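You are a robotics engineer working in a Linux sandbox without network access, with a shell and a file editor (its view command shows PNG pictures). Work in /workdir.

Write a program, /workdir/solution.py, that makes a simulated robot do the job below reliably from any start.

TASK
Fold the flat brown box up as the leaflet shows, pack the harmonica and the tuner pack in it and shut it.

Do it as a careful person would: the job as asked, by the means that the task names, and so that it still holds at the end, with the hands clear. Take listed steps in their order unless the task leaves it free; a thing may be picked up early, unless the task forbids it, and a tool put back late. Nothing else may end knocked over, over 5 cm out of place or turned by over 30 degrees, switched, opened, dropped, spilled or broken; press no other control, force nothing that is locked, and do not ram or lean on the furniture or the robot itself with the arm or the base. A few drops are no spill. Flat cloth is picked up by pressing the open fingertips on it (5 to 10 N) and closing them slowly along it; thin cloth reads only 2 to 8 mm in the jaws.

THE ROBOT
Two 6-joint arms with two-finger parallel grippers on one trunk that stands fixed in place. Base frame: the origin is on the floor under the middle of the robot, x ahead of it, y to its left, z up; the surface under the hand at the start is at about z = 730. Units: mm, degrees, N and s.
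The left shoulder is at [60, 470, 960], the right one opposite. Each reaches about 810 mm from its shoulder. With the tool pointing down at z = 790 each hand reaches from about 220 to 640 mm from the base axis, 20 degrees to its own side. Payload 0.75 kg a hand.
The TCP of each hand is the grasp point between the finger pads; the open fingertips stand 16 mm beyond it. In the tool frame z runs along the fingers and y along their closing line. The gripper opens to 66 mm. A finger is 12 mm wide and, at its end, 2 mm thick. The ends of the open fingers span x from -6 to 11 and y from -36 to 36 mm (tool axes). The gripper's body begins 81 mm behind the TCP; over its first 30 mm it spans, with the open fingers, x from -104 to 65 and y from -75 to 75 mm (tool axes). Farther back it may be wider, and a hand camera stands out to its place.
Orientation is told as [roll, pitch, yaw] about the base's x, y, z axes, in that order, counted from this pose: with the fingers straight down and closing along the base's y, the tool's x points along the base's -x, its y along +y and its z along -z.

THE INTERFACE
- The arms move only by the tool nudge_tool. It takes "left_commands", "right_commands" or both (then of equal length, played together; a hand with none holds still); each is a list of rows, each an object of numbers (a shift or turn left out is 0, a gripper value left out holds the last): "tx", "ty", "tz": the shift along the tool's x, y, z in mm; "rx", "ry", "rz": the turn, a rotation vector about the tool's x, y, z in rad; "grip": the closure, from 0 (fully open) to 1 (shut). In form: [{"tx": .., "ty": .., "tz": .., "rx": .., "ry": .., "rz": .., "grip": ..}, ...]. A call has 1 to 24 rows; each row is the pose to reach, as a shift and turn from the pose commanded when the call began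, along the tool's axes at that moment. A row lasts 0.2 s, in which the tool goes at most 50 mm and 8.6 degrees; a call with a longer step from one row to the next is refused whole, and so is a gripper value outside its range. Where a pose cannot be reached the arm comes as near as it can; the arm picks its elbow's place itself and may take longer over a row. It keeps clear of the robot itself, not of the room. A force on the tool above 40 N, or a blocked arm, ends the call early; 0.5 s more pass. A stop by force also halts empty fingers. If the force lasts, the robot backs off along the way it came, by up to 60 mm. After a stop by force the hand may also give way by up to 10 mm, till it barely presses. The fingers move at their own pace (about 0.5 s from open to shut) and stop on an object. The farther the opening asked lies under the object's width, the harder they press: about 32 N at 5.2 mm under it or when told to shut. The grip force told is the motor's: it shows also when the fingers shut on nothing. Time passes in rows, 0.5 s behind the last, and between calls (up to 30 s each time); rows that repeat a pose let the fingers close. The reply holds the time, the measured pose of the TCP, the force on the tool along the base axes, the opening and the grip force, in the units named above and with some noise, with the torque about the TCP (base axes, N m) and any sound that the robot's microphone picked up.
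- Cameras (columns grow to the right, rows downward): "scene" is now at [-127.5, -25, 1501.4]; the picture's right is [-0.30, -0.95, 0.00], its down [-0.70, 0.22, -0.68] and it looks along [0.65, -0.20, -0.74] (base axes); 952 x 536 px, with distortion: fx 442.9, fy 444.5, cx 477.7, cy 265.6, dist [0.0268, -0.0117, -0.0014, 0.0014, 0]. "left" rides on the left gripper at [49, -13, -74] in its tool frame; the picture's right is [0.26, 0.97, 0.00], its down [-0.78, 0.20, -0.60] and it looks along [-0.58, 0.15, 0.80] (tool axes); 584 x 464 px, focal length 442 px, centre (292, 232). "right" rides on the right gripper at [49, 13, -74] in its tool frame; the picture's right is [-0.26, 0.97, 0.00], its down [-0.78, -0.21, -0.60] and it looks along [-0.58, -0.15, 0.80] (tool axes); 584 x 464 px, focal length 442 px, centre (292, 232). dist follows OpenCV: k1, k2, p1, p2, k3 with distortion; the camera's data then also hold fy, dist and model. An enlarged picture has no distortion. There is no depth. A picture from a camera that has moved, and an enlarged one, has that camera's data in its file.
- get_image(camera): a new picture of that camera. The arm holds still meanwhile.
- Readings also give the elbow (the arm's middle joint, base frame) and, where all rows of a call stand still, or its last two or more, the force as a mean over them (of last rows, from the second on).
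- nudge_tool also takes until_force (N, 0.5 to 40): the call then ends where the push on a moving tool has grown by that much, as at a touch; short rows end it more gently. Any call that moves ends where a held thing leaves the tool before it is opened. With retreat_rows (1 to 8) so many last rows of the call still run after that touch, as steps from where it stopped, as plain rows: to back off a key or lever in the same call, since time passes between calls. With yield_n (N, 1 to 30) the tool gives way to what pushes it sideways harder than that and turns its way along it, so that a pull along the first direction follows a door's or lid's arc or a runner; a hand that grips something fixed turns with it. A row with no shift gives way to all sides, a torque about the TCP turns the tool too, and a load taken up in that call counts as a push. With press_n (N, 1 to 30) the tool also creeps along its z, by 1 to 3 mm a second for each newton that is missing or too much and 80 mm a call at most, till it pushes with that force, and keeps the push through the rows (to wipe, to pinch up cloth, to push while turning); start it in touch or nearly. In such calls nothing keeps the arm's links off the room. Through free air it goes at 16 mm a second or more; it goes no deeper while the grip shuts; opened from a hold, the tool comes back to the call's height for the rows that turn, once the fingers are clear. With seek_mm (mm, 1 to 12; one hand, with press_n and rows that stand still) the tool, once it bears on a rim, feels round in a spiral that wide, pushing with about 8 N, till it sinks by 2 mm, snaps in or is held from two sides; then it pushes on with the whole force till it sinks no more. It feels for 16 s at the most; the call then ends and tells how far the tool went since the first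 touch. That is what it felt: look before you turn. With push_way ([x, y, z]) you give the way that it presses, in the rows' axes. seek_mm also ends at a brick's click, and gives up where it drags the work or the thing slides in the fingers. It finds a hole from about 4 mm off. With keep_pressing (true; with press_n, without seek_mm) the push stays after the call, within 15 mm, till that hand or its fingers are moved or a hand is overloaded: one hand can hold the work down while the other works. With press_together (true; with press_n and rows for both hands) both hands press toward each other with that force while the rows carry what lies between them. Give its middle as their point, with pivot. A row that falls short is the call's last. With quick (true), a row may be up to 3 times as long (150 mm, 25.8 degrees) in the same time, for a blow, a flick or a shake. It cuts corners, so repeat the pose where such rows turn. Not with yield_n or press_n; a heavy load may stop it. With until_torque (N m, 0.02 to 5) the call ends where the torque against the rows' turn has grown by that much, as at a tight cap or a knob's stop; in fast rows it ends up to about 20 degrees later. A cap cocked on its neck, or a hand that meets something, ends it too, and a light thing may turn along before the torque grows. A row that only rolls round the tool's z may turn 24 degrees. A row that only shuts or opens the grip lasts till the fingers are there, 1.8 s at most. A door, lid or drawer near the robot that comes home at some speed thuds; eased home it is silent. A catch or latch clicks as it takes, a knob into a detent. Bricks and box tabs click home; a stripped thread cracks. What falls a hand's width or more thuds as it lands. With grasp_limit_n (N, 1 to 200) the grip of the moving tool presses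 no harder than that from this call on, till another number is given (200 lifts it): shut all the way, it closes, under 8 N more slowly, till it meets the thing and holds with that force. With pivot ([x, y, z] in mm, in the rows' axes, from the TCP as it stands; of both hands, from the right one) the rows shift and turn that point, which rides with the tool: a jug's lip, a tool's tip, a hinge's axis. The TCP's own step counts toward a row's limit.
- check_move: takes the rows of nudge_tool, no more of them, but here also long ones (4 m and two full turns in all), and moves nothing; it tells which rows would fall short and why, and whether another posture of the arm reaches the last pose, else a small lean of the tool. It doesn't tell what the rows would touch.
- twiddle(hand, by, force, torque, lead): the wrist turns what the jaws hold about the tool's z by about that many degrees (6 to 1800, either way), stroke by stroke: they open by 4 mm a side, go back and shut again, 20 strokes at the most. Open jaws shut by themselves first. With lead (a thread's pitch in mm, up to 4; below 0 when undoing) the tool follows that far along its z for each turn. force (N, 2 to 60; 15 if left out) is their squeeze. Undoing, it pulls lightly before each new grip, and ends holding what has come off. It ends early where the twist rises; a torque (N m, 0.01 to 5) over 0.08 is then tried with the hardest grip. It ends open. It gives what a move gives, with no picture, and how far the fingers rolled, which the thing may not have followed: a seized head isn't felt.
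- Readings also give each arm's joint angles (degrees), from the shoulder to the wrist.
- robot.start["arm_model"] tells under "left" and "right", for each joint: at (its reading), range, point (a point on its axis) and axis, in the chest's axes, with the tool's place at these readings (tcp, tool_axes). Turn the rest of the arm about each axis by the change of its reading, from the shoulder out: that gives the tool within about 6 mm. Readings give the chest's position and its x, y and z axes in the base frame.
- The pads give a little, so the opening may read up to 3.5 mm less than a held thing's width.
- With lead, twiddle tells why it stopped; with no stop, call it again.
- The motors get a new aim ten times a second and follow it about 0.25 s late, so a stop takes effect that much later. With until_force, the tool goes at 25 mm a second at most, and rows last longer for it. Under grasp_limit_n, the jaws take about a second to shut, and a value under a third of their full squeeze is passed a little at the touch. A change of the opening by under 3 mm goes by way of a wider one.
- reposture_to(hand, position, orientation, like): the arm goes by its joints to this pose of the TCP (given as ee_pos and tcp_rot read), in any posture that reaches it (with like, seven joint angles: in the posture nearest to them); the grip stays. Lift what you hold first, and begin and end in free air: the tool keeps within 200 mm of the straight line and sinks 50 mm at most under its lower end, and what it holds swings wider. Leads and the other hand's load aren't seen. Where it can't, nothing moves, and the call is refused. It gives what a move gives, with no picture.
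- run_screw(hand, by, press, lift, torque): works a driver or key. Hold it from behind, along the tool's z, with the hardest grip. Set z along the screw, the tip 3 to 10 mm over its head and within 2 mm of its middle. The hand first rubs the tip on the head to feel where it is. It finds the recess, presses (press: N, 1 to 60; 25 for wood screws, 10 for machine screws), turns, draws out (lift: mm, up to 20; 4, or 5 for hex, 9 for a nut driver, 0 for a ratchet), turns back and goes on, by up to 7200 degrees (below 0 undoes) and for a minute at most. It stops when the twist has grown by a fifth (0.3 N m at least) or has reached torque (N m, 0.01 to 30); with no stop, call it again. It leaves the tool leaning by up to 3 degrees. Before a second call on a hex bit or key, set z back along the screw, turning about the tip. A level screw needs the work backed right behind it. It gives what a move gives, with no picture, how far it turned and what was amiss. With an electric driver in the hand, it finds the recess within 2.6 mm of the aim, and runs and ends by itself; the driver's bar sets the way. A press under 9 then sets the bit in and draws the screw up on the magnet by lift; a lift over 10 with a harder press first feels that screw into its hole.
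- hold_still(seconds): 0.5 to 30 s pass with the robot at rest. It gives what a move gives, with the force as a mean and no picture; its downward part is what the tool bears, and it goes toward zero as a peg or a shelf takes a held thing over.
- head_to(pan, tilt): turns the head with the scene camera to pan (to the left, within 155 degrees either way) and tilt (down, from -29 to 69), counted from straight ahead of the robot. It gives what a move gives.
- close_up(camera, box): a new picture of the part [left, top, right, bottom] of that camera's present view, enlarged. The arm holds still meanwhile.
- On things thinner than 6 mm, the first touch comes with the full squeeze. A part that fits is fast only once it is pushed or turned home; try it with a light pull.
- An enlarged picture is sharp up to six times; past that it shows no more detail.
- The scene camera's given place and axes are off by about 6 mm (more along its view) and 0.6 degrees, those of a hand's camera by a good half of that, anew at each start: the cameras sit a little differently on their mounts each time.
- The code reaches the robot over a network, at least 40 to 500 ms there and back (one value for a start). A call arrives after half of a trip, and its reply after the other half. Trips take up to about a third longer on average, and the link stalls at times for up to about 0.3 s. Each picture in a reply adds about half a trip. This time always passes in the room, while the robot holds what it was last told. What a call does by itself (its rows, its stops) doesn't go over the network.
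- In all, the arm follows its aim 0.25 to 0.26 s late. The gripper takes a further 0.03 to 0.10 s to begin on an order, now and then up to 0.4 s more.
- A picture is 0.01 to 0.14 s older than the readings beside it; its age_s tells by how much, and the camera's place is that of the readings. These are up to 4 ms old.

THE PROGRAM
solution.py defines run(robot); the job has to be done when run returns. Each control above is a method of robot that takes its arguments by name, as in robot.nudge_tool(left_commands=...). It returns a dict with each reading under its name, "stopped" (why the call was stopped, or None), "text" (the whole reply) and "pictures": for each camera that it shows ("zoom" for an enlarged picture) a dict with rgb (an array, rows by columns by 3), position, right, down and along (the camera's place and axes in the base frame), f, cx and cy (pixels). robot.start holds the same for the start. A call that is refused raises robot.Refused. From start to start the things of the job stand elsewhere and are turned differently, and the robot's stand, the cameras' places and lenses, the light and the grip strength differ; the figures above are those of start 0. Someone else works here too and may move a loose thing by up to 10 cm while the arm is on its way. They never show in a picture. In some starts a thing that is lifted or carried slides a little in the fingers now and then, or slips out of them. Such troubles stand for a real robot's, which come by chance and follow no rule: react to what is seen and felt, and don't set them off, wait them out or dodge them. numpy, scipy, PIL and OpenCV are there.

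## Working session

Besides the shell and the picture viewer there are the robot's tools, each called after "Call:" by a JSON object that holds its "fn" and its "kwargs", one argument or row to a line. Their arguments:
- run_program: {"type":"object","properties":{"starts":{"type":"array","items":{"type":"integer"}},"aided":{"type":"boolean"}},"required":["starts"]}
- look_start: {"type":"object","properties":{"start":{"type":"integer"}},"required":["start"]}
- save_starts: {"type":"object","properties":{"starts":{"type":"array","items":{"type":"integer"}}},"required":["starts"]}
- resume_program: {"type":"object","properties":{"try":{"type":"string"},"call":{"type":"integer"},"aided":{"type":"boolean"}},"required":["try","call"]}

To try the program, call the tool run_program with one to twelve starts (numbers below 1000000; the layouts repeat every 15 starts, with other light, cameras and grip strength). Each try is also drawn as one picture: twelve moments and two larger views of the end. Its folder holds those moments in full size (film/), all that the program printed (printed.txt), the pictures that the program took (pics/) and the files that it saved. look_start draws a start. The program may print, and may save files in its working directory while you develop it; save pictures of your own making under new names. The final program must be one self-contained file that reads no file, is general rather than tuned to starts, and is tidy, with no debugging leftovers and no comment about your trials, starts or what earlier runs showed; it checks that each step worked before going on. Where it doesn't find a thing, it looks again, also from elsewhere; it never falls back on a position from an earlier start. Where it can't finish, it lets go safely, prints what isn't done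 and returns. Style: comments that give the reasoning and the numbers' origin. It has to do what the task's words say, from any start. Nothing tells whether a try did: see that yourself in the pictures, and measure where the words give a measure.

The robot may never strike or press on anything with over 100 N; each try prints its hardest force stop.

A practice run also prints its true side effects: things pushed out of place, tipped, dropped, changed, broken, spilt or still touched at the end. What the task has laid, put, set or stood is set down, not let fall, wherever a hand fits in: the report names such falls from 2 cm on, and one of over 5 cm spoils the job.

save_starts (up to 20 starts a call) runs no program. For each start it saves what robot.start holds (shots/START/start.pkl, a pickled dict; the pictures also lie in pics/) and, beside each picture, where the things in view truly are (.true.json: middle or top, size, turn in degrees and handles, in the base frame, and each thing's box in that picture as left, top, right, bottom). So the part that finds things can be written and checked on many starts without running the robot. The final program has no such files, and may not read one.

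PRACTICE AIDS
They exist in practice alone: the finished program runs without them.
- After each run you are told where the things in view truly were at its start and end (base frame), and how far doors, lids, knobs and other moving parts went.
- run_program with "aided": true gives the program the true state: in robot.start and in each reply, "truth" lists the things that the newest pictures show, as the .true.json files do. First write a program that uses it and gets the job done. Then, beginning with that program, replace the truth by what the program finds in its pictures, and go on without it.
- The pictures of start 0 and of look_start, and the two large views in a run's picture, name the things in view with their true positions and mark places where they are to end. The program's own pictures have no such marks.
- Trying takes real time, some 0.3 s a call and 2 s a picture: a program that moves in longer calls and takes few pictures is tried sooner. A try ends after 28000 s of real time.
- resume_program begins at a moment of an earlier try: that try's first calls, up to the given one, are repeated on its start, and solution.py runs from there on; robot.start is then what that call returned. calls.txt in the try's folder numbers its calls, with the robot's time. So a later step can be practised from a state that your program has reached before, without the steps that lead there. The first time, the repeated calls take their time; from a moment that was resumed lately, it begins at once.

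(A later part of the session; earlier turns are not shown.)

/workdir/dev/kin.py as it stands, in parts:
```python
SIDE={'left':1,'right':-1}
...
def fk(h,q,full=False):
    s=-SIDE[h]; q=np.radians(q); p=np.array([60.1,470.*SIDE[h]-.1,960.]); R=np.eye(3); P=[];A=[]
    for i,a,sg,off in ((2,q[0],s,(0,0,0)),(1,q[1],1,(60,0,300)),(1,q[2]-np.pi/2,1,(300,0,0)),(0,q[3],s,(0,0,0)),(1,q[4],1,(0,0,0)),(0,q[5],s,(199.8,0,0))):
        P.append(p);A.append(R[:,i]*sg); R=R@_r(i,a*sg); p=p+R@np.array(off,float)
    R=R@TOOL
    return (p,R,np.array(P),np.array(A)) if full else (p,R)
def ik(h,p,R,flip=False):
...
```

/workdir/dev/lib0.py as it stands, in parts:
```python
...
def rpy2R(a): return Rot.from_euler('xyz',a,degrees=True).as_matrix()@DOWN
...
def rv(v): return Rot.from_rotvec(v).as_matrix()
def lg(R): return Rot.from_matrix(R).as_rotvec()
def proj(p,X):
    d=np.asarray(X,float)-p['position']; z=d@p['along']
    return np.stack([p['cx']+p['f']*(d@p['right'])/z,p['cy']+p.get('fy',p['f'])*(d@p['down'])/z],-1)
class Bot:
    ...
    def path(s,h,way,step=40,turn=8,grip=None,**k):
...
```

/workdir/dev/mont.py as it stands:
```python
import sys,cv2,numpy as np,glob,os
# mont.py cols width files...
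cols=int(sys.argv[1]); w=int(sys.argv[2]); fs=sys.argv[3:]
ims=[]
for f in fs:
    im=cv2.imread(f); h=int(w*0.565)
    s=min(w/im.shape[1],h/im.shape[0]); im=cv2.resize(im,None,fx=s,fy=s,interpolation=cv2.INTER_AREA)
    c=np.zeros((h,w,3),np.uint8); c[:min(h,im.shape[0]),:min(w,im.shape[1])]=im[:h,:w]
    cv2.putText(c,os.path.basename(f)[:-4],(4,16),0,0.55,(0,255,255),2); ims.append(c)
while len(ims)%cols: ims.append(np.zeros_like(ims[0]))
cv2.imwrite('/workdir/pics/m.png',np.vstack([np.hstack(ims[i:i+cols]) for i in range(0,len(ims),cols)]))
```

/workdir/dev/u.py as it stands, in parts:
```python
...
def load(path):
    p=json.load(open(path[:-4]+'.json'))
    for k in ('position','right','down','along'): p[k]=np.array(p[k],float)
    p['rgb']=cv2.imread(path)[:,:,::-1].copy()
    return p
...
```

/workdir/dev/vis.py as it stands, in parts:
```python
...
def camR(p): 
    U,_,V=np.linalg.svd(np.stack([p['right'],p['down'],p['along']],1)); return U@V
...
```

```bash
cd /workdir; cat > dev/fitmodel.py <<'E'
import sys
for f in('lib0','kin','vis'): exec(open(f'/workdir/dev/{f}.py').read())
np.set_printoptions(precision=2)
def mount(h):
    s=SIDE[h]; r=np.array([.2561*s,.9666,0]); a=np.array([-.5771,.153*s,.8023]); a-=r*(r@a); a/=np.linalg.norm(a); r/=np.linalg.norm(r)
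    return np.array([48.6,-12.8*s,-74.1]),np.stack([r,np.cross(a,r),a],1)
def gtorque(h,q):
    p,R,P,A=fk(h,q,True)
    cs=[(1,.79,P[1]+(P[2]-P[1])*.7),(2,.32,P[2]+(P[3]-P[2])*.35),(3,.41,P[2]+(P[3]-P[2])*.84),(4,.115,P[4]+R[:,2]*45),(5,.6,P[4]+R[:,2]*110-R[:,0]*10)]
    return np.array([sum(m*A[j]@np.cross(c-P[j],[0,0,-9.81e-3]) for k,m,c in cs if k>=j) for j in range(6)])
for run in sys.argv[1:]:
  B,out=pickle.load(open(run+'/fit.pkl','rb'))
  for h in SIDE:
    mp,mR=mount(h); obs=[]; qprev=None
    for hh,cmd,p,C,R,inf in out:
        if hh!=h: continue
        Rt=camR(p)@mR.T; pt=p['position']-Rt@mp; q=ik(h,pt,Rt)
        qc=ik(h,*cmd)
        H=inf['J'].T@inf['J']; L=np.linalg.cholesky(H).T
        mv=np.sign(qc-qprev) if qprev is not None else np.zeros(6); qprev=qc
        if np.abs(C-p['position']).max()<18: obs.append((q,gtorque(h,q),mv,C,R,camR(p),L,qc))
    def pred(x,o,mode,dq=0):
        q,tau,mv=o[:3]
        d=x[:6]+dq
        if mode>=1: d=d+x[15:21]*tau
        if mode>=2: d=d+x[21:27]*np.tanh(tau/.05)
        if mode>=3: d=d+x[27:33]*mv
        p,R=fk(h,q+d); C=p+R@(mp+x[6:9]); Rc=R@mR@rv(np.radians(x[9:12]))
        Rz=rv([0,0,np.radians(x[14])]); c=np.array(B['centre'])
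        return c+Rz@(C-c)+[x[12],x[13],0],Rz@Rc
    def err(x,o,mode,dq=0):
        C,Rc=pred(x,o,mode,dq); return np.r_[C-o[3],lg(o[4].T@Rc)]
    sig=np.r_[[3]*6,[3]*3,[.4]*3,.3,.3,.3,[.3,.3,.3,2,2,2],[1]*12]
    for mode in range(4):
        def f(x):
            r=[]
            for o in obs:
                cov=np.linalg.inv(o[6].T@o[6])*2+np.diag([.5]*3+[.002]*3)**2
                r.append(np.linalg.solve(np.linalg.cholesky(cov),err(x,o,mode)))
            return np.r_[np.concatenate(r),x/sig]
        s=least_squares(f,np.zeros(33),loss='soft_l1'); x=s.x
        # error of the tip position
        e=[]
        for o in obs:
            C,Rc=pred(x,o,mode); v=mR.T@(np.array([0,0,16+80])-mp); e.append(C+Rc@v-(o[3]+o[4]@v))
        print(run[-7:],h,mode,'cost %.0f'%s.cost,'tip rms',np.sqrt(np.mean(np.square(e),0)),'\n   off',x[:6],'mount',x[6:12],*(['\n   k',x[15:21],'bl',x[21:27],'mv',x[27:33]] if mode else []))
E
python3 dev/fitmodel.py runs/004_start0 runs/004_start4
```

```text
_start0 left 0 cost 37 tip rms [0.58 0.85 1.07] 
   off [ 0.42  0.76 -0.84 -1.97  1.68 -1.65] mount [-2.69 -3.17  2.38 -0.23  0.08  0.15]
_start0 left 1 cost 36 tip rms [0.58 0.83 1.1 ] 
   off [ 0.44  0.83 -0.72 -1.96  1.66 -1.62] mount [-2.74 -3.17  2.57 -0.21  0.08  0.15] 
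   k [-0.   -0.01 -0.06  0.01  0.39  1.08] bl [0. 0. 0. 0. 0. 0.] mv [0. 0. 0. 0. 0. 0.]
_start0 left 2 cost 35 tip rms [0.56 0.83 1.09] 
   off [ 0.44  0.72 -0.6  -1.96  1.67 -1.61] mount [-2.74 -3.19  2.65 -0.21  0.09  0.16] 
   k [-0.   -0.   -0.08 -0.2   0.26  0.07] bl [-0.    0.08 -0.07  0.06  0.04  0.09] mv [0. 0. 0. 0. 0. 0.]
_start0 left 3 cost 33 tip rms [0.52 0.8  1.01] 
   off [ 0.45  0.58 -0.53 -1.98  1.72 -1.63] mount [-2.72 -3.22  2.8  -0.2   0.06  0.14] 
   k [-0.    0.02 -0.13 -0.37  0.21  0.03] bl [-0.    0.06 -0.06  0.06  0.04  0.15] mv [-0.    0.01  0.06 -0.06  0.03 -0.04]
_start0 right 0 cost 32 tip rms [0.65 0.88 2.43] 
   off [ 0.68  0.03 -0.19 -1.1  -0.07  1.31] mount [-6.79  2.87  0.15  0.62  0.31  0.17]
_start0 right 1 cost 27 tip rms [0.61 0.77 2.42] 
   off [ 0.67  0.02 -0.24 -1.06 -0.05  1.29] mount [-6.79  2.75  0.36  0.61  0.32  0.18] 
   k [-0.   -0.    0.03  0.45 -0.29  0.46] bl [0. 0. 0. 0. 0. 0.] mv [0. 0. 0. 0. 0. 0.]
_start0 right 2 cost 27 tip rms [0.63 0.75 2.42] 
   off [ 0.67  0.01 -0.22 -1.06 -0.05  1.29] mount [-6.79  2.77  0.36  0.6   0.32  0.18] 
   k [ 0.   -0.    0.03  0.18 -0.28  0.01] bl [-0.    0.   -0.02  0.06 -0.    0.03] mv [0. 0. 0. 0. 0. 0.]
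_start0 right 3 cost 24 tip rms [0.62 0.74 2.37] 
   off [ 0.66 -0.09  0.12 -1.04 -0.06  1.27] mount [-6.79  2.84  0.34  0.61  0.33  0.18] 
   k [-0.    0.01 -0.09  0.25  0.01  0.01] bl [-0.   -0.01  0.01  0.05 -0.01  0.07] mv [ 0.01 -0.04 -0.05 -0.01  0.04 -0.02]
_start4 left 0 cost 84 tip rms [1.15 1.88 1.78] 
   off [-0.57  0.19 -0.33  3.29 -2.66  1.06] mount [-6.34  0.46  3.07 -0.07 -0.06 -0.06]
_start4 left 1 cost 81 tip rms [1.14 1.88 1.84] 
   off [-0.58 -0.18 -0.29  3.28 -2.67  1.03] mount [-6.28  0.52  3.84 -0.09 -0.08 -0.07] 
   k [-0.    0.02  0.06  0.47  0.32 -0.57] bl [0. 0. 0. 0. 0. 0.] mv [0. 0. 0. 0. 0. 0.]
_start4 left 2 cost 81 tip rms [1.14 1.88 1.85] 
   off [-0.59 -0.14 -0.31  3.28 -2.69  1.02] mount [-6.25  0.54  3.73 -0.1  -0.08 -0.08] 
   k [-0.    0.01  0.08  0.63 -0.1   0.  ] bl [-0.   -0.02 -0.03 -0.04  0.06 -0.1 ] mv [0. 0. 0. 0. 0. 0.]
_start4 left 3 cost 80 tip rms [1.09 1.92 1.79] 
   off [-0.6  -0.27 -0.23  3.28 -2.71  1.01] mount [-6.2   0.51  3.59 -0.11 -0.09 -0.08] 
   k [-0.    0.03  0.06  0.64 -0.07  0.02] bl [-0.   -0.03 -0.03 -0.08  0.06 -0.08] mv [-0.01 -0.03 -0.01 -0.05  0.01  0.01]
_start4 right 0 cost 42 tip rms [0.87 0.83 0.98] 
   off [-0.45  0.18 -0.06 -0.23  1.02 -0.35] mount [-1.75 -1.75  4.07  0.04  0.13  0.11]
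_start4 right 1 cost 41 tip rms [0.87 0.79 1.01] 
   off [-0.42  0.45 -0.   -0.23  1.06 -0.37] mount [-1.75 -1.65  3.6   0.03  0.11  0.09] 
   k [-0.   -0.01 -0.07 -0.17 -0.05  1.23] bl [0. 0. 0. 0. 0. 0.] mv [0. 0. 0. 0. 0. 0.]
_start4 right 2 cost 40 tip rms [0.89 0.75 0.96] 
   off [-0.41  0.4   0.01 -0.23  1.07 -0.38] mount [-1.72 -1.67  3.67  0.05  0.11  0.09] 
   k [ 0.   -0.01 -0.09  0.16  0.14  0.15] bl [-0.    0.04  0.   -0.08 -0.03  0.14] mv [0. 0. 0. 0. 0. 0.]
_start4 right 3 cost 40 tip rms [0.87 0.75 0.95] 
   off [-0.4   0.35  0.01 -0.24  1.08 -0.38] mount [-1.73 -1.69  3.77  0.05  0.11  0.09] 
   k [-0.   -0.01 -0.09  0.24  0.08  0.14] bl [ 0.    0.04  0.   -0.08 -0.02  0.16] mv [-0.01 -0.01 -0.01  0.   -0.01 -0.03]
```

```bash
cd /workdir; cat > /tmp/t.py <<'E'
for f in('lib0','kin','vis'): exec(open(f'/workdir/dev/{f}.py').read())
import sys; sys.path.insert(0,'dev'); from u import load
off=np.array([ 0.42,0.76,-0.84,-1.97,1.68,-1.65])
ims=[]
for fn,p,rpy,ax,o in (('015',[402.4,-59.3,1005.2],[-90.3,-44.6,0.3],0,'y'),('017',[400.3, -60.3, 1003.4],[-90.1, 44.7, -0.2],1,'x')):
    P=load(f'runs/003_start0/pics/{fn}_zoom.png')
    C=P['position']+[4.9,8.5,-.3]; Rc=rv(np.radians([.3,0,.2]))@camR(P)
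    pt,R=fk('left',ik('left',p,rpy2R(rpy))+off)
    s=5
    Z,U=np.meshgrid(np.arange(-150,30,1/s),np.arange(-110,90,1/s))
    L=np.stack([U,0*U,Z],-1) if ax==0 else np.stack([0*U,U,Z],-1)
    uv=pix(P,C,Rc,pt+L@R.T).astype(np.float32)
    im=cv2.remap(P['rgb'],uv[...,0]-.5,uv[...,1]-.5,cv2.INTER_CUBIC)[:,:,::-1].copy()
    im=(255*(im/255.)**.7).astype(np.uint8)
    for z in range(-140,30,20): cv2.line(im,((z+150)*s,0),((z+150)*s,1000),(0,200,0),1); cv2.putText(im,str(z),((z+150)*s,15),0,.5,(0,0,255),1)
    for u in range(-100,90,20): cv2.line(im,(0,(u+110)*s),(1000,(u+110)*s),(0,200,0),1); cv2.putText(im,str(u),(0,(u+110)*s),0,.5,(0,0,255),1)
    print(R.T@(C-pt))
    ims.append(im)
cv2.imwrite('pics/m.png',np.hstack(ims))
E
python3 /tmp/t.py
```

```text
[ -23.6 -716.9  -46.8]
[716.2 -34.8 -47.1]
```

View /workdir/pics/m.png

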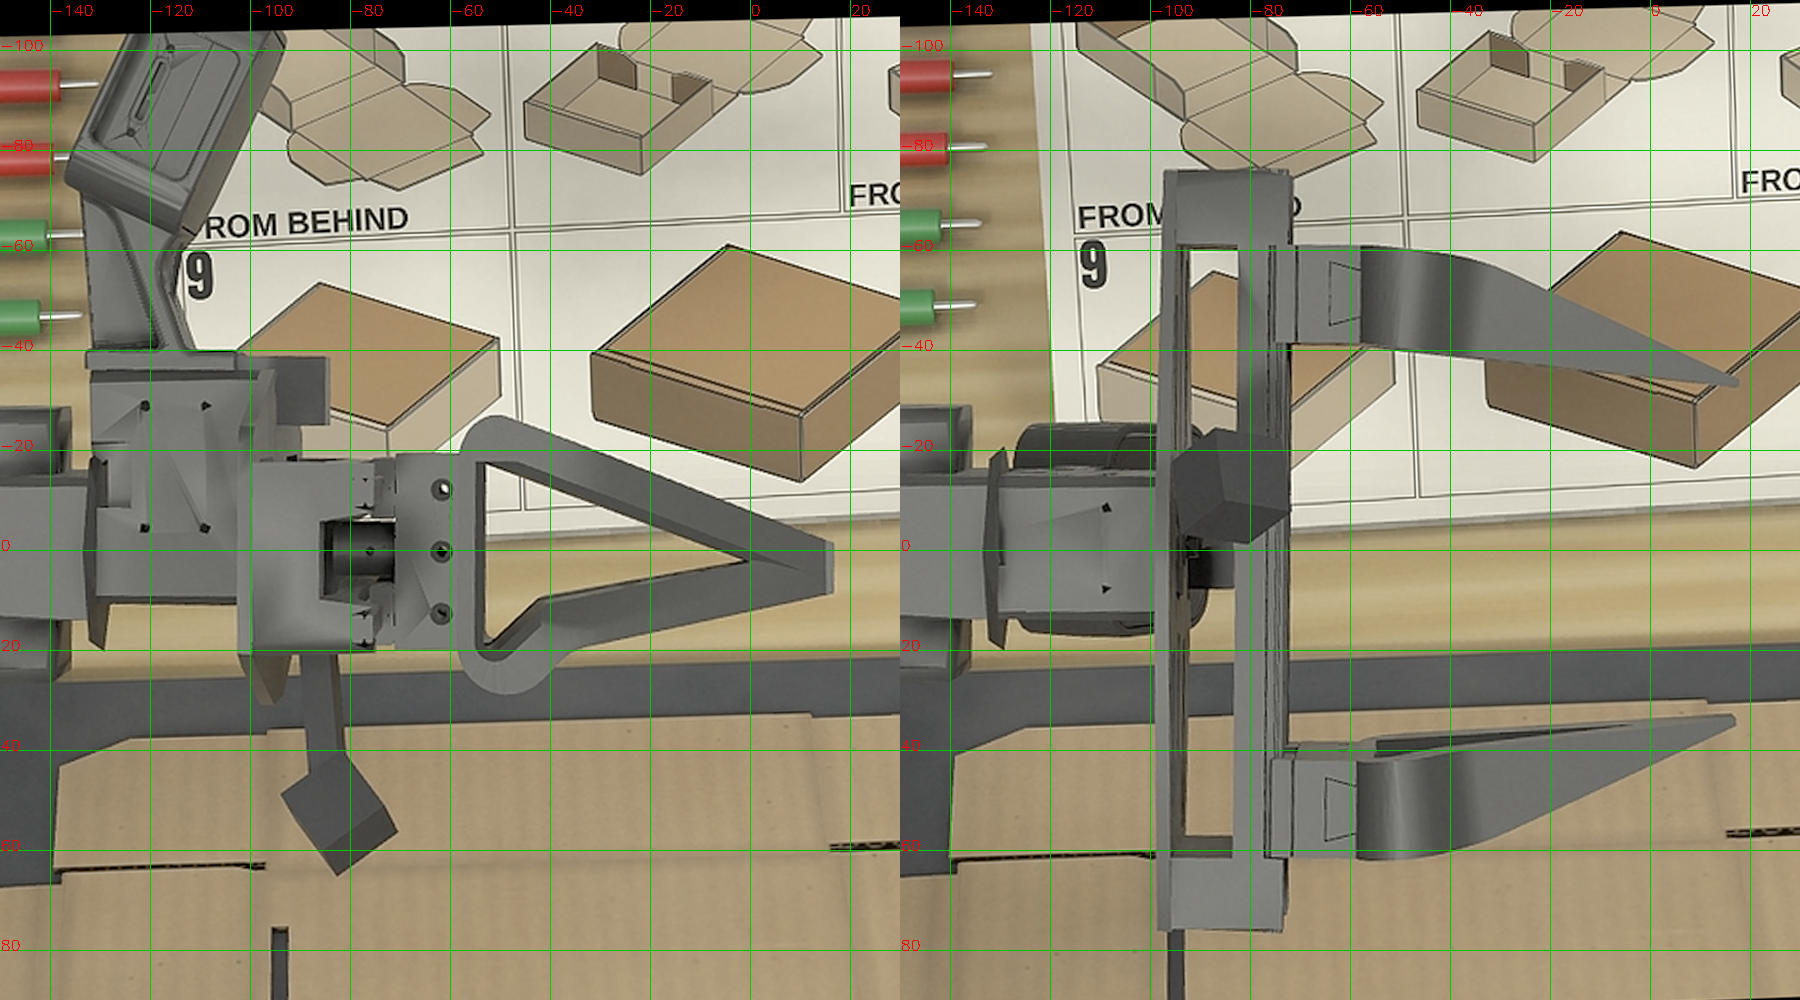

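```bash
cd /workdir; cat > /tmp/t.py <<'E'
import sys; sys.argv=['']
exec(open('dev/fitmodel.py').read())
for run in('runs/004_start0','runs/004_start4'):
  B,out=pickle.load(open(run+'/fit.pkl','rb'))
  for h in SIDE:
    mp,mR=mount(h); qprev=None; D=[]
    for hh,cmd,p,C,R,inf in out:
        if hh!=h: continue
        Rt=camR(p)@mR.T; pt=p['position']-Rt@mp; q=ik(h,pt,Rt); qc=ik(h,*cmd)
        if qprev is not None:
            D.append((q-qc,qc-qprev,gtorque(h,q),pt-cmd[0]))
            if run[-1]=='0' and h=='left' and len(D)<12: print(q-qc,(qc-qprev).round(0),gtorque(h,q)[1:],pt-cmd[0])
        qprev=qc
    D=np.array(D)
    for j in range(6):
        A=np.c_[np.ones(len(D)),np.sign(D[:,1,j]),D[:,2,j]]; x=np.linalg.lstsq(A,D[:,0,j],rcond=1e-6)[0]
        print(h,j,x,'res %.2f'%np.std(A@x-D[:,0,j]),end=' | ')
    print()
E
python3 /tmp/t.py
```

```text
[-0.13 -0.25 -0.1   0.29  0.42 -0.22] [-11.  28. -54.   3.  41.  75.] [ 8.71  3.54 -0.21  0.09  0.02] [-0.37  0.68  3.28]
[ 0.06  1.01 -0.13  0.39  0.07 -0.13] [ 23. -18.  30. -32. -27.  -1.] [ 7.68  3.56  0.13  0.24 -0.02] [-1.62 -0.52 -9.36]
[ 0.03 -0.53 -0.58  0.44  0.66 -0.43] [ 10.   4.   5. -20. -10.   5.] [ 7.76  3.46  0.24  0.19 -0.03] [ 0.27 -1.38  7.75]
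[ 0.03 -0.45  0.3   0.17 -0.01  0.45] [-38.  11. -18.  75.  31. -25.] [ 8.35  3.33 -0.43 -0.05  0.03] [-0.85 -0.33  3.09]
[ 0.05  0.75 -1.99  0.36  1.33  0.08] [ 21.  17. -37. -43.  -0.  -9.] [ 9.46  3.66  0.    0.22 -0.01] [-1.03 -1.47  2.52]
[ 0.18  0.98  0.13  0.31 -0.12  0.04] [ -6. -34.  57.  22. -21.   2.] [ 7.34  3.41 -0.19  0.18  0.  ] [-2.74 -0.75 -9.41]
[ 0.06  1.4  -2.72  0.22  1.75 -0.27] [ 12.  35. -58. -25.  30.  14.] [ 9.41  3.57  0.06  0.13 -0.01] [-1.11 -0.7  -0.59]
[-0.19  1.23 -0.16  0.12 -0.05 -0.41] [  7. -27.  42.  -9. -19. 178.] [7.98 3.42 0.21 0.05 0.02] [  1.04   1.14 -11.12]
[ 0.2   0.35 -1.38 -0.12  1.02  0.28] [  -0.   25.  -43.   23.   22. -149.] [ 9.32  3.56 -0.08  0.14  0.01] [-1.52 -0.73  3.49]
[ 0.39  0.93 -0.24  0.34  0.38  0.14] [ -1. -33.  70. -39. -48. -20.] [ 7.11  3.2   0.17  0.18 -0.03] [-3.73 -0.78 -7.71]
[ 0.06 -0.56  0.07  0.14  0.05 -0.21] [ -2.  13. -25.  16.  40.  -5.] [ 7.94  3.17  0.16 -0.09 -0.01] [-0.51 -0.92  4.38]Traceback (most recent call last):
  File "/tmp/t.py", line 14, in <module>
    D=np.array(D)
ValueError: setting an array element with a sequence. The requested array has an inhomogeneous shape after 2 dimensions. The detected shape was (21, 4) + inhomogeneous part.
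```

```bash
cd /workdir; sed -i 's/D.append((q-qc,qc-qprev,gtorque(h,q),pt-cmd\[0\]))/D.append((q-qc,qc-qprev,gtorque(h,q),qc))/; /if run\[-1\]/d' /tmp/t.py; python3 - <<'E'
s=open('/tmp/t.py').read()
s=s.replace("    D=np.array(D)\n","    D=np.array(D); ALL.append(D); D=D[D[:,3,2]>50]\n").replace("for run in(","ALL=[]\nfor run in(")
s+='''
import matplotlib; matplotlib.use('Agg'); import matplotlib.pyplot as plt
f,a=plt.subplots(2,3,figsize=(15,8))
for D,m in zip(ALL,'os^v'):
  for j in range(6): a.flat[j].scatter(D[:,1,j],D[:,0,j],c=D[:,3,2],marker=m,vmin=20,vmax=90,cmap='jet'); a.flat[j].grid(True)
plt.tight_layout();plt.savefig('pics/m.png')
'''
open('/tmp/t.py','w').write(s)
E
python3 /tmp/t.py
```

```text
left 0 [ 0.01 -0.1   0.  ] res 0.13 | left 1 [ 1.34 -0.64 -0.13] res 0.23 | left 2 [ 0.41 -0.16 -0.17] res 0.27 | left 3 [ 0.29 -0.12  0.2 ] res 0.20 | left 4 [ 0.16 -0.11  0.13] res 0.21 | left 5 [-0.15 -0.24  2.88] res 0.22 | 
right 0 [-0.04 -0.04  0.  ] res 0.10 | right 1 [-1.68 -0.9   0.3 ] res 0.18 | right 2 [ 0.77 -0.26 -0.29] res 0.27 | right 3 [-0.11 -0.28 -0.58] res 0.25 | right 4 [ 0.1  -0.17 -0.13] res 0.27 | right 5 [ 0.09 -0.05  1.08] res 0.32 | 
left 0 [ 0.08 -0.08  0.  ] res 0.22 | left 1 [-1.17 -0.84  0.23] res 0.22 | left 2 [-0.27 -0.27 -0.  ] res 0.28 | left 3 [-0.28 -0.14  0.14] res 0.18 | left 4 [ 0.4  -0.25 -0.03] res 0.19 | left 5 [ 0.17 -0.19  5.21] res 0.18 | 
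right 0 [-0.07 -0.06  0.  ] res 0.12 | right 1 [-1.69 -0.89  0.28] res 0.21 | right 2 [ 3.36 -0.41 -1.07] res 0.30 | right 3 [ 0.1  -0.21  0.37] res 0.31 | right 4 [0.01 0.01 1.58] res 0.20 | right 5 [-0.1  -0.23  8.24] res 0.32 | Traceback (most recent call last):
  File "/tmp/t.py", line 20, in <module>
    import matplotlib; matplotlib.use('Agg'); import matplotlib.pyplot as plt
    ^^^^^^^^^^^^^^^^^
ModuleNotFoundError: No module named 'matplotlib'
```

```bash
cd /workdir; cat > dev/lib1.py <<'E'
FRICTION=np.array([.08,.85,.25,.18,.15,.18])
TIP=np.array([3.6,0,16.5])
def frame(z,y):
    """tool axes: fingers along z, closing line nearest to y"""
    z=np.array(z,float); z/=np.linalg.norm(z); y=np.array(y,float); y=y-z*(y@z); y/=np.linalg.norm(y)
    return np.stack([np.cross(y,z),y,z],1)
def lean(az,tilt):
    a,t=np.radians([az,tilt]); return np.array([np.cos(a)*np.sin(t),np.sin(a)*np.sin(t),-np.cos(t)])
class Arm:
    def __init__(s,h,r):
        s.h=h; s.off=np.zeros(6); s.cmd=(np.array(r[h+'_ee_pos']),rpy2R(r[h+'_tcp_rot'])); s.q=ik(h,*s.cmd)
        s.dir=np.zeros(6); s.bias=np.zeros(6); s.grip=0.
    def tip(s,q): p,R=fk(s.h,q+s.off); return p+R@TIP,R
    def solve(s,p,R):
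        q=ik(s.h,p-R@TIP,R)
        if q is None: raise RuntimeError('out of reach %s %s'%(s.h,p))
        return q-s.off
    def goal(s): return s.tip(s.q)
class Bot:
    def __init__(s,robot):
        s.r=robot; s.last=robot.start; s.arm={h:Arm(h,s.last) for h in SIDE}; s.n=0; s.tr={}
    def call(s,name,**k):
        r=getattr(s.r,name)(**k); s.n+=1
        if 'left_ee_pos' in r: s.last=r
        for t in r.get('truth',[]): s.tr[t['name'].replace('flat brown box','').strip()]=(s.n,t)
        if r.get('stopped'): print('STOP',r['stopped'])
        if 'sound' in r['text'].lower() or 'click' in r['text']: print([l for l in r['text'].split('\n') if 'sound' in l.lower() or 'click' in l])
        return r
    def qm(s,h): return ik(h,np.array(s.last[h+'_ee_pos']),rpy2R(s.last[h+'_tcp_rot']))
    def meas(s,h): return s.arm[h].tip(s.qm(h))
    def save(s,tag):
        d={k:v for k,v in s.__dict__.items() if k not in('r','arm')}; d['arm']={h:a.__dict__ for h,a in s.arm.items()}
        pickle.dump(d,open('state_%s.pkl'%tag,'wb')); print('saved',tag,'call',s.n)
    def load(s,path):
        d=pickle.load(open(path,'rb'))
        for h,a in d.pop('arm').items(): s.arm[h].__dict__.update(a)
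        s.__dict__.update(d)
    def line(s,h,way,step,turn):
        a=s.arm[h]; out=[]; p0,R0=a.goal()
        for w in way:
            p,R=np.array(w[0],float),w[1]; v=lg(R0.T@R)
            n=int(max(1,np.ceil(np.linalg.norm(p-p0)/step-1e-6),np.ceil(np.degrees(np.linalg.norm(v))/turn-1e-6)))
            out+=[(a.solve(p0+(p-p0)*i/n,R0@rv(v*i/n)),w[2] if len(w)>2 else None) for i in range(1,n+1)]
            p0,R0=p,R
        return out
    def play(s,plans,**k):
        n=max(map(len,plans.values()))
        for i in range(0,n,24):
            args={}
            for h,plan in plans.items():
                a=s.arm[h]; p0,R0=a.cmd; rows=[]
                for j in range(i,min(n,i+24)):
                    q,g=plan[min(j,len(plan)-1)]
                    a.dir=np.clip(a.dir+(q-a.q)/.1,-1,1); a.q=q
                    a.cmd=fk(h,q+a.bias+FRICTION*a.dir)
                    if g is not None: a.grip=g
                    rows.append(dict(zip(('tx','ty','tz','rx','ry','rz','grip'),map(float,np.r_[R0.T@(a.cmd[0]-p0),lg(R0.T@a.cmd[1]),a.grip]))))
                args[h+'_commands']=rows
            r=s.call('nudge_tool',**args,**k)
            if r['stopped']: break
        return r
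    def path(s,h,way,step=30,turn=6.5,**k): return s.play({h:s.line(h,way,step,turn)},**k)
    def go(s,h,p,R=None,grip=None,**k): return s.path(h,[(p,s.arm[h].goal()[1] if R is None else R,grip)],**k)
    def learn(s,h,gain=.8):
        a=s.arm[h]; a.bias=a.bias+gain*(a.q-s.qm(h))
    def show(s,h,tag=''):
        g=s.arm[h].goal(); m=s.meas(h)
        print(s.n,tag,h[0],'goal',g[0]-s.c,'err',m[0]-g[0],np.degrees(lg(m[1]@g[1].T)),'F',s.last[h+'_ft_force'],'gap',s.last[h+'_finger_gap'])
    def zoom(s,X,half):
        if not hasattr(s,'sc'): s.sc={k:v for k,v in s.call('get_image',camera='scene')['pictures']['scene'].items() if k!='rgb'}
        u,v=proj(s.sc,X); w=half*s.sc['f']/np.linalg.norm(np.array(X)-s.sc['position'])
        return s.call('close_up',camera='scene',box=[int(max(0,u-w)),int(max(0,v-w*.56)),int(min(952,u+w)),int(min(536,v+w*.56))])
    def truth(s,thr=1):
        o=[]
        for n,(k,t) in sorted(s.tr.items()):
            old='' if k==s.n else '?'
            if 'now' in t and abs(t['now'])>thr: o.append('%s %.0f%s'%(n.replace('left','L').replace('right','R'),t['now'],old))
            elif n=='': o.append('BOX %s %s %s%s'%(np.array(t['centre'])-s.c,t['yaw'],t['tilt'],old))
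        print('   ',s.n,', '.join(o))
E
cat > dev/e3.py <<'E'
def run(robot):
    b=Bot(robot); b.c=c=np.array([451,-34,738.])
    b.arm['left'].off=np.array([0.42,0.76,-0.84,-1.97,1.68,-1.65]); b.arm['right'].off=np.array([0.68,0.03,-0.19,-1.1,-0.07,1.31])
    b.call('head_to',pan=0,tilt=52)
    Rr=frame(lean(70,35),[1,0,0]); Rl=frame(lean(-90,45),[-1,0,0])
    b.go('left',c+[-100,150,200],Rl); b.show('left'); b.learn('left')
    b.go('right',c+[0,-60,60],Rr,grip=1); b.show('right'); b.learn('right')
    for z in (20,10,3,0,-5,-10,-15):
        b.go('right',c+[0,-60,z]); b.show('right')
    # left: near finger (tool +y) outside the near edge
    def P(x,z): return c+[x+33,20,z]
    b.go('left',P(-150,40)); b.show('left'); b.learn('left')
    for z in (10,3,0,-3):
        b.go('left',P(-150,z)); b.show('left')
    b.zoom(c+[-110,0,20],120)
    b.save('a')
    for x in (-143,-139,-135,-131):
        b.go('left',P(x,-3)); b.show('left'); 
    b.zoom(c+[-110,0,20],120); b.truth()
    for a in (5,10,20,30):
        t=np.radians(a)
        b.go('left',P(-86.5-46*np.cos(t),46*np.sin(t))); b.show('left'); b.truth()
    b.zoom(c+[-110,0,20],120); b.truth()
E
cat dev/lib0.py dev/kin.py dev/lib1.py dev/e3.py > solution.py
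```

```text
(no output)
```

```bash
cd /workdir; sed -i 's/Rr=frame(lean(70,35),\[1,0,0\]); Rl=frame(lean(-90,45),\[-1,0,0\])/Rr=frame(lean(70,35),[-1,0,0]); Rl=frame(lean(-90,40),[1,0,0])/' dev/e3.py; cat dev/lib0.py dev/kin.py dev/lib1.py dev/e3.py > solution.py
```

```text
(no output)
```

Call:
{"fn": "run_program", "kwargs": {
  "starts": [0],
  "aided": true
}}

```text
start 0: the program ran to its end; ended at 27 s after 27 calls; force stops 0; side effects: gear box is still touched; picture: runs/005_start0/film.png
truly, at the start (base frame, mm): flat brown box middle [451.0, -34.0, 739.0], turned -180.0 degrees; harmonica middle [517.0, 221.0, 748.0], turned 159.0 degrees; flat brown box inside top [451.0, -36.0, 741.0], turned -180.0 degrees; tuner pack middle [549.0, -430.0, 749.0], turned 180.0 degrees; flat brown box right lid wing middle [350.0, -249.0, 739.0], turned to 0.0 degrees (shut 90.0, open 0.0); flat brown box right back ear middle [339.0, -142.0, 739.0], turned to 0.0 degrees (shut 90.0, open 0.0); flat brown box lid middle [452.0, -245.0, 739.0], turned to 0.0 degrees (shut 90.0, open 0.0); flat brown box back wall middle [452.0, -142.0, 739.0], turned to -0.0 degrees (shut 90.0, open 0.0); black work board middle [452.0, -112.0, 734.0], turned -90.0 degrees; flat brown box right side middle [338.0, -34.0, 739.0], turned to -0.0 degrees (shut 90.0, open 0.0); flat brown box lid flap middle [453.0, -344.0, 739.0], turned to 0.0 degrees (shut 90.0, open 0.0); flat brown box left lid wing middle [555.0, -248.0, 739.0], turned to 0.0 degrees (shut 90.0, open 0.0); flat brown box left back ear middle [565.0, -141.0, 739.0], turned to 0.0 degrees (shut 90.0, open 0.0); flat brown box right front ear middle [338.0, 73.0, 739.0], turned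 to -0.0 degrees (shut 90.0, open 0.0); flat brown box left side middle [564.0, -33.0, 739.0], turned to -0.0 degrees (shut 90.0, open 0.0); flat brown box front wall middle [451.0, 74.0, 739.0], turned to -0.0 degrees (shut 90.0, open 0.0)
truly, at the end (base frame, mm): flat brown box middle [454.0, -32.0, 739.0], turned -179.0 degrees; harmonica middle [517.0, 221.0, 748.0], turned 159.0 degrees; flat brown box inside top [454.0, -34.0, 741.0], turned -179.0 degrees; tuner pack middle [549.0, -430.0, 749.0], turned 180.0 degrees; black work board middle [452.0, -111.0, 734.0], turned -90.0 degrees; flat brown box right side middle [340.0, -33.0, 740.0], turned to 0.1 degrees (shut 90.0, open 0.0); flat brown box back wall middle [455.0, -140.0, 739.0], turned to 0.1 degrees (shut 90.0, open 0.0); flat brown box right front ear middle [339.0, 74.0, 740.0], turned to -0.0 degrees (shut 90.0, open 0.0); flat brown box right back ear middle [342.0, -141.0, 740.0], turned to 0.1 degrees (shut 90.0, open 0.0); flat brown box left side middle [567.0, -31.0, 739.0], turned to 0.1 degrees (shut 90.0, open 0.0); flat brown box front wall middle [452.0, 76.0, 739.0], turned to -0.0 degrees (shut 90.0, open 0.0); flat brown box wall top middle [452.0, 106.0, 740.0], turned to -0.0 degrees (shut 90.0, open 0.0); flat brown box lid middle [456.0, -243.0, 740.0], turned to -0.1 degrees (shut 90.0, open 0.0); flat brown box inner wall middle [452.0, 135.0, 740.0], turned to -0.0 degrees (shut 90.0, open 0.0); flat brown box right lid wing middle [353.0, -248.0, 740.0], turned to 0.0 degrees (shut 90.0, open 0.0); flat brown box left front ear middle [565.0, 77.0, 740.0], turned to -0.0 degrees (shut 90.0, open 0.0)
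truly, parts that move: flat brown box right lid wing turns from 90 (shut) to 0 (open) degrees: 0 at the start, 0 to 0 on the way, 0 at the end; flat brown box right back ear turns from 90 (shut) to 0 (open) degrees: 0 at the start, 0 to 0.1 on the way, 0.1 at the end; flat brown box lid turns from 90 (shut) to 0 (open) degrees: 0 at the start, -0.1 to 0 on the way, -0.1 at the end; flat brown box back wall turns from 90 (shut) to 0 (open) degrees: -0 at the start, -0 to 0.1 on the way, 0.1 at the end; flat brown box right side turns from 90 (shut) to 0 (open) degrees: -0 at the start, -0 to 0.1 on the way, 0.1 at the end; flat brown box lid flap turns from 90 (shut) to 0 (open) degrees: 0 at the start, 0 to 0 on the way, 0 at the end; flat brown box left lid wing turns from 90 (shut) to 0 (open) degrees: 0 at the start, 0 to 0 on the way, -0 at the end; flat brown box left back ear turns from 90 (shut) to 0 (open) degrees: 0 at the start, 0 to 0.1 on the way, 0.1 at the end
2  l goal [-100.  150.  200.] err [-0.4 -1.1 -3.1] [-0.2  0.4  0. ] F [-0.2, -0.4, 1.0] gap 66.0
3  r goal [ -0. -60.  60.] err [-1.9 -0.7 -6.8] [-0.5  0.5  0.1] F [-3.2, -1.6, 1.1] gap 0.0
4  r goal [ -0. -60.  20.] err [ 0.3  0.2 -0.4] [0.1 0.2 0. ] F [-2.5, -0.8, 2.0] gap 0.0
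5  r goal [  0. -60.  10.] err [ 0.4 -0.   0.1] [ 0.1  0.3 -0.1] F [-2.6, -1.8, 1.3] gap 0.0
6  r goal [  0. -60.   3.] err [1.1 0.9 3.1] [ 0.3  0.2 -0.1] F [-2.8, -3.1, 4.5] gap 0.0
7  r goal [ -0. -60.   0.] err [2.  1.7 6. ] [ 0.5  0.  -0.1] F [-3.6, -2.5, 6.8] gap 0.0
8  r goal [ -0. -60.  -5.] err [ 4.1  3.5 10.8] [ 0.9 -0.2 -0.2] F [-7.8, -5.7, 13.7] gap 0.0
9  r goal [ -0. -60. -10.] err [ 6.1  5.6 15.5] [ 1.3 -0.5 -0.3] F [-10.0, -8.4, 20.9] gap 0.0
10  r goal [  0. -60. -15.] err [ 7.6  6.7 20.5] [ 1.6 -1.  -0.3] F [-11.4, -11.2, 23.9] gap 0.0
11  l goal [-117.   20.   40.] err [-1.7 -0.2  2.4] [ 0.3  0.3 -0.5] F [-1.9, 1.6, 1.5] gap 66.0
12  l goal [-117.   20.   10.] err [ 1.5 -0.4 -2.2] [ 0.  -0.1  0.4] F [-2.1, 3.4, 2.5] gap 66.0
13  l goal [-117.   20.    3.] err [ 2.  -1.3  2.2] [-0.3 -0.5  0.3] F [-3.0, 4.6, 6.3] gap 65.8
14  l goal [-117.   20.    0.] err [ 2.4 -2.5  4.8] [-0.8 -0.6  0.2] F [-3.2, 6.1, 9.1] gap 65.8
15  l goal [-117.   20.   -3.] err [ 3.5 -3.7  7.6] [-1.  -0.9  0.2] F [-5.5, 7.4, 13.5] gap 65.3
saved a call 17
18  l goal [-110.   20.   -3.] err [-1.4 -6.   7.4] [-0.8 -1.1 -0.7] F [-6.2, 6.3, 11.6] gap 65.3
19  l goal [-106.   20.   -3.] err [-4.7 -6.9  7.3] [-0.8 -0.8 -1. ] F [-6.5, 6.2, 12.2] gap 65.3
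20  l goal [-102.   20.   -3.] err [-6.1 -8.5  7.4] [-0.7 -0.8 -1.4] F [-6.7, 6.8, 11.7] gap 65.1
21  l goal [-98.  20.  -3.] err [ -8.4 -10.1   7.6] [-0.7 -0.8 -1.6] F [-7.4, 4.4, 10.7] gap 65.3
    22 BOX [2. 1. 1.] -179.0 0
23  l goal [-99.3  20.    4. ] err [-6.4 -6.6  1.4] [-0.5 -0.4 -1. ] F [1.6, -4.4, -2.2] gap 66.0
    23 BOX [2. 2. 1.] -179.0 0
24  l goal [-98.8  20.    8. ] err [-6.8 -3.9 -2.7] [ 0.2  0.  -0.7] F [1.0, -3.9, -3.7] gap 66.0
    24 BOX [2. 2. 1.] -179.0 0
25  l goal [-96.7  20.   15.7] err [ 2.2  1.1 -4.2] [0.2 0.  0.4] F [0.9, -0.7, -2.3] gap 66.0
    25 BOX [2. 2. 1.] -179.0 0
26  l goal [-93.3  20.   23. ] err [ 0.7 -1.2 -5.4] [ 0.3 -0.1  0.2] F [-0.6, -0.3, -3.2] gap 66.0
    26 BOX [3. 2. 1.] -179.0 0
    27 BOX [3. 2. 1.] -179.0 0
```

```bash
cd /workdir; ls runs/005_start0/pics; python3 dev/mont.py 3 600 runs/005_start0/pics/*zoom.png
```

```text
000_left.json
000_left.png
000_right.json
000_right.png
000_scene.json
000_scene.png
019_scene.json
019_scene.png
020_zoom.json
020_zoom.png
025_zoom.json
025_zoom.png
031_zoom.json
031_zoom.png
```

View /workdir/pics/m.png

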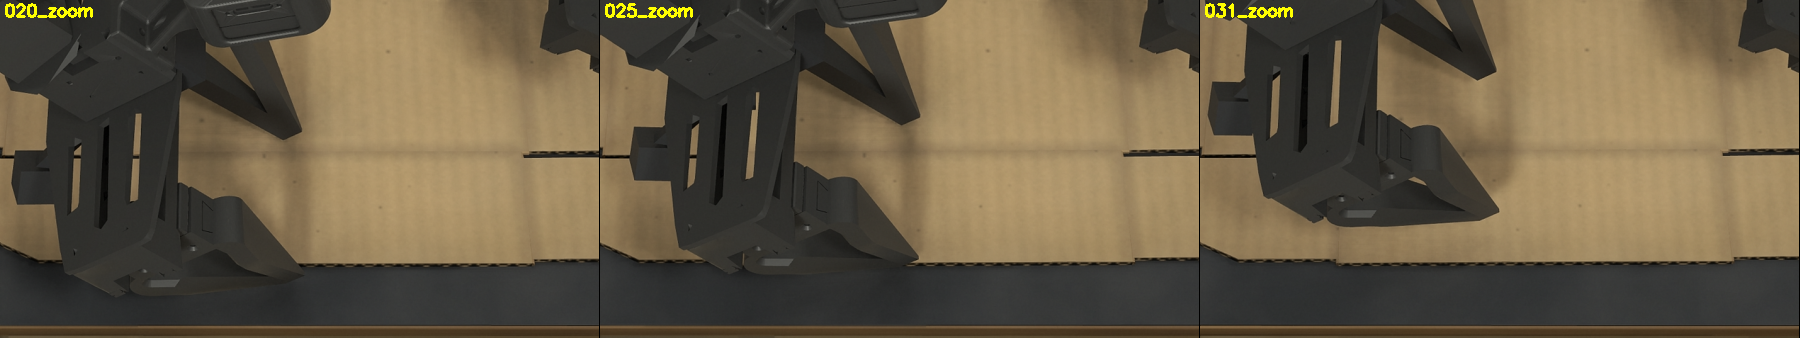

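```bash
cd /workdir; cat > dev/e3.py <<'E'
def setup(robot):
    b=Bot(robot); b.c=np.array([451,-34,738.])
    b.arm['left'].off=np.array([0.42,0.76,-0.84,-1.97,1.68,-1.65]); b.arm['right'].off=np.array([0.68,0.03,-0.19,-1.1,-0.07,1.31])
    return b,b.c
def run(robot):
    b,c=setup(robot)
    b.call('head_to',pan=0,tilt=52)
    Rr=frame(lean(70,35),[-1,0,0]); Rl=rv([0,-np.radians(25),0])@frame(lean(-90,30),[1,0,0])
    b.go('left',c+[-100,150,200],Rl); b.learn('left')
    b.go('right',c+[-20,-60,60],Rr,grip=1); b.learn('right')
    b.go('right',c+[-20,-60,-5]); b.show('right')
    at=Rl@(np.array([8.7,-33,16.5])-TIP)
    def P(x,z): return c+[x,20,z]-at
    b.c=c-at
    b.go('left',P(-150,30)); b.learn('left')
    for z in (5,-1):
        b.go('left',P(-150,z)); b.show('left')
    for x in (-143,-139,-135,-131):
        b.go('left',P(x,-1)); b.show('left'); 
    b.zoom(c+[-110,0,20],120); b.truth()
    for a in (10,20,30):
        t=np.radians(a)
        b.go('left',P(-86.5-45*np.cos(t),45*np.sin(t)),step=3); b.show('left'); b.zoom(c+[-110,0,20],120); b.truth()
    b.save('a')
E
cat dev/lib0.py dev/kin.py dev/lib1.py dev/e3.py > solution.py
```

```text
(no output)
```

Call:
{"fn": "run_program", "kwargs": {
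  "starts": [0],
  "aided": true
}}

```text
start 0: the program ran to its end; ended at 22 s after 19 calls; force stops 0; side effects: gear box is still touched; picture: runs/006_start0/film.png
truly, at the start (base frame, mm): flat brown box middle [451.0, -34.0, 739.0], turned -180.0 degrees; harmonica middle [517.0, 221.0, 748.0], turned 159.0 degrees; flat brown box inside top [451.0, -36.0, 741.0], turned -180.0 degrees; tuner pack middle [549.0, -430.0, 749.0], turned 180.0 degrees; flat brown box right lid wing middle [350.0, -249.0, 739.0], turned to 0.0 degrees (shut 90.0, open 0.0); flat brown box right back ear middle [339.0, -142.0, 739.0], turned to 0.0 degrees (shut 90.0, open 0.0); flat brown box lid middle [452.0, -245.0, 739.0], turned to 0.0 degrees (shut 90.0, open 0.0); flat brown box back wall middle [452.0, -142.0, 739.0], turned to -0.0 degrees (shut 90.0, open 0.0); black work board middle [452.0, -112.0, 734.0], turned -90.0 degrees; flat brown box right side middle [338.0, -34.0, 739.0], turned to -0.0 degrees (shut 90.0, open 0.0); flat brown box lid flap middle [453.0, -344.0, 739.0], turned to 0.0 degrees (shut 90.0, open 0.0); flat brown box left lid wing middle [555.0, -248.0, 739.0], turned to 0.0 degrees (shut 90.0, open 0.0); flat brown box left back ear middle [565.0, -141.0, 739.0], turned to 0.0 degrees (shut 90.0, open 0.0); flat brown box right front ear middle [338.0, 73.0, 739.0], turned to -0.0 degrees (shut 90.0, open 0.0); flat brown box left side middle [564.0, -33.0, 739.0], turned to -0.0 degrees (shut 90.0, open 0.0); flat brown box front wall middle [451.0, 74.0, 739.0], turned to -0.0 degrees (shut 90.0, open 0.0)
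truly, at the end (base frame, mm): flat brown box middle [453.0, -32.0, 739.0], turned -180.0 degrees; harmonica middle [517.0, 221.0, 748.0], turned 159.0 degrees; tuner pack middle [549.0, -430.0, 749.0], turned 180.0 degrees; black work board middle [452.0, -112.0, 734.0], turned -90.0 degrees; flat brown box back wall middle [454.0, -140.0, 739.0], turned to 0.1 degrees (shut 90.0, open 0.0); flat brown box right side middle [340.0, -32.0, 740.0], turned to 1.4 degrees (shut 90.0, open 0.0); flat brown box right front ear middle [340.0, 75.0, 740.0], turned to 0.0 degrees (shut 90.0, open 0.0); flat brown box right back ear middle [341.0, -140.0, 740.0], turned to 0.1 degrees (shut 90.0, open 0.0); flat brown box left back ear middle [567.0, -139.0, 740.0], turned to 0.1 degrees (shut 90.0, open 0.0); flat brown box front wall middle [453.0, 77.0, 740.0], turned to 0.1 degrees (shut 90.0, open 0.0); flat brown box left side middle [567.0, -31.0, 740.0], turned to 0.1 degrees (shut 90.0, open 0.0); flat brown box lid middle [454.0, -243.0, 740.0], turned to -0.1 degrees (shut 90.0, open 0.0); flat brown box wall top middle [453.0, 107.0, 740.0], turned to 0.0 degrees (shut 90.0, open 0.0); flat brown box right lid wing middle [352.0, -247.0, 740.0], turned to -0.0 degrees (shut 90.0, open 0.0); flat brown box inner wall middle [453.0, 136.0, 740.0], turned to -0.0 degrees (shut 90.0, open 0.0); flat brown box left front ear middle [566.0, 76.0, 740.0], turned to 0.0 degrees (shut 90.0, open 0.0)
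truly, parts that move: flat brown box right lid wing turns from 90 (shut) to 0 (open) degrees: 0 at the start, 0 to 0 on the way, -0 at the end; flat brown box right back ear turns from 90 (shut) to 0 (open) degrees: 0 at the start, 0 to 0.1 on the way, 0.1 at the end; flat brown box lid turns from 90 (shut) to 0 (open) degrees: 0 at the start, -0.2 to 0 on the way, -0.1 at the end; flat brown box back wall turns from 90 (shut) to 0 (open) degrees: -0 at the start, -0 to 0.2 on the way, 0.1 at the end; flat brown box right side turns from 90 (shut) to 0 (open) degrees: -0 at the start, -0 to 1.4 on the way, 1.4 at the end; flat brown box lid flap turns from 90 (shut) to 0 (open) degrees: 0 at the start, 0 to 0 on the way, 0 at the end; flat brown box left lid wing turns from 90 (shut) to 0 (open) degrees: 0 at the start, 0 to 0 on the way, -0 at the end; flat brown box left back ear turns from 90 (shut) to 0 (open) degrees: 0 at the start, 0 to 0.1 on the way, 0.1 at the end
4  r goal [-20. -60.  -5.] err [ 5.7  3.3 10.8] [ 0.6 -0.6 -0.3] F [-8.4, -8.9, 18.3] gap 0.0
6  l goal [-150.   20.    5.] err [-1.1 -1.6  1.4] [-0.1  0.2 -0.2] F [-1.5, 1.3, 2.5] gap 66.0
7  l goal [-150.   20.   -1.] err [-0.9 -0.9  1.6] [ 0.1  0.  -0.4] F [-1.9, 4.6, 5.3] gap 66.0
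8  l goal [-143.   20.   -1.] err [-5.4 -2.7  1.7] [-0.  -0.  -1.3] F [-2.9, 3.8, 5.3] gap 66.0
9  l goal [-139.   20.   -1.] err [-6.1 -3.6  1.5] [-0.2  0.1 -1.1] F [-8.3, 10.7, 12.2] gap 66.0
10  l goal [-135.   20.   -1.] err [-7.4 -4.7  1.5] [-0.4 -0.1 -1. ] F [-4.2, 3.8, 5.9] gap 66.0
11  l goal [-131.   20.   -1.] err [-8.9 -5.6  1.6] [-0.3 -0.  -1.2] F [-5.1, 4.8, 8.1] gap 66.0
    13 BOX [-26.8   6.4 -15.3] -180.0 0
14  l goal [-130.8   20.     7.8] err [-3.5 -3.6 -1.8] [-0.6 -0.3 -0.7] F [1.6, -2.6, -4.1] gap 66.0
    15 BOX [-26.8   6.4 -15.3] -180.0 0, R side 1
16  l goal [-128.8   20.    15.4] err [ 0.4  0.7 -1.7] [ 0.2  0.  -0.1] F [1.3, -0.6, -2.5] gap 66.0
    17 BOX [-26.8   6.4 -15.3] -180.0 0, R side 1
18  l goal [-125.5   20.    22.5] err [-0.1  0.7 -0.6] [ 0.2  0.1 -0.4] F [0.8, -1.0, -3.1] gap 66.0
    19 BOX [-26.8   6.4 -15.3] -180.0 0, R side 1
saved a call 19
```

```bash
cd /workdir; python3 - <<'E'
s=open('dev/lib1.py').read()
s=s.replace("            if r['stopped']: break\n","            LOG.append((s.n,{h:(s.qm(h),ik(h,*s.arm[h].cmd),r[h+'_ft_force'],r[h+'_ft_torque']) for h in SIDE}))\n            if r['stopped']: break\n")
s="LOG=[]\n"+s
open('dev/lib1.py','w').write(s)
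E
cat > dev/setup0.py <<'E'
def setup(robot):
    b=Bot(robot); b.c=np.array([451,-34,738.])
    b.arm['left'].off=np.array([0.42,0.76,-0.84,-1.97,1.68,-1.65]); b.arm['right'].off=np.array([0.68,0.03,-0.19,-1.1,-0.07,1.31])
    return b,b.c
E
cat > dev/e3.py <<'E'
def run(robot):
    b,c=setup(robot)
    b.call('head_to',pan=0,tilt=52)
    Rr=frame(lean(70,35),[-1,0,0])
    b.go('left',c+[-100,150,200],frame(lean(-90,30),[1,0,0])); b.learn('left')
    b.go('right',c+[0,-70,60],Rr,grip=1); b.learn('right')
    b.go('right',c+[0,-70,8]); b.go('right',c+[-4,-74,-5]); b.go('right',c+[-9,-79,-12]); b.show('right')
    for roll,ln,push in ((25,30,12),(40,10,12),(10,30,12)):
        Rl=rv([0,-np.radians(roll),0])@frame(lean(-90,ln),[1,0,0])
        at=Rl@(np.array([8.7,-33,16.5])-TIP)
        def P(x,z): return c+[x,20,z]-at
        b.c=c-at
        b.go('left',P(-150,30),Rl); b.learn('left')
        b.go('left',P(-146,4)); b.go('left',P(-146,0)); b.show('left')
        b.go('left',P(-139.5+push,0),step=2); b.show('left')
        b.zoom(c+[-130,0,10],60)
        for z in (4,8,14,22):
            b.go('left',P(-139.5+push+z*z/100,z),step=2); b.show('left'); b.zoom(c+[-130,0,10],60); b.c=c; b.truth(); b.c=c-at
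        if b.tr['right side'][1]['now']>10: break
        b.go('left',P(-150,30))
    b.save('a')
    pickle.dump(LOG,open('log.pkl','wb'))
E
cat dev/{lib0,kin,lib1,setup0,e3}.py > solution.py
```

```text
(no output)
```

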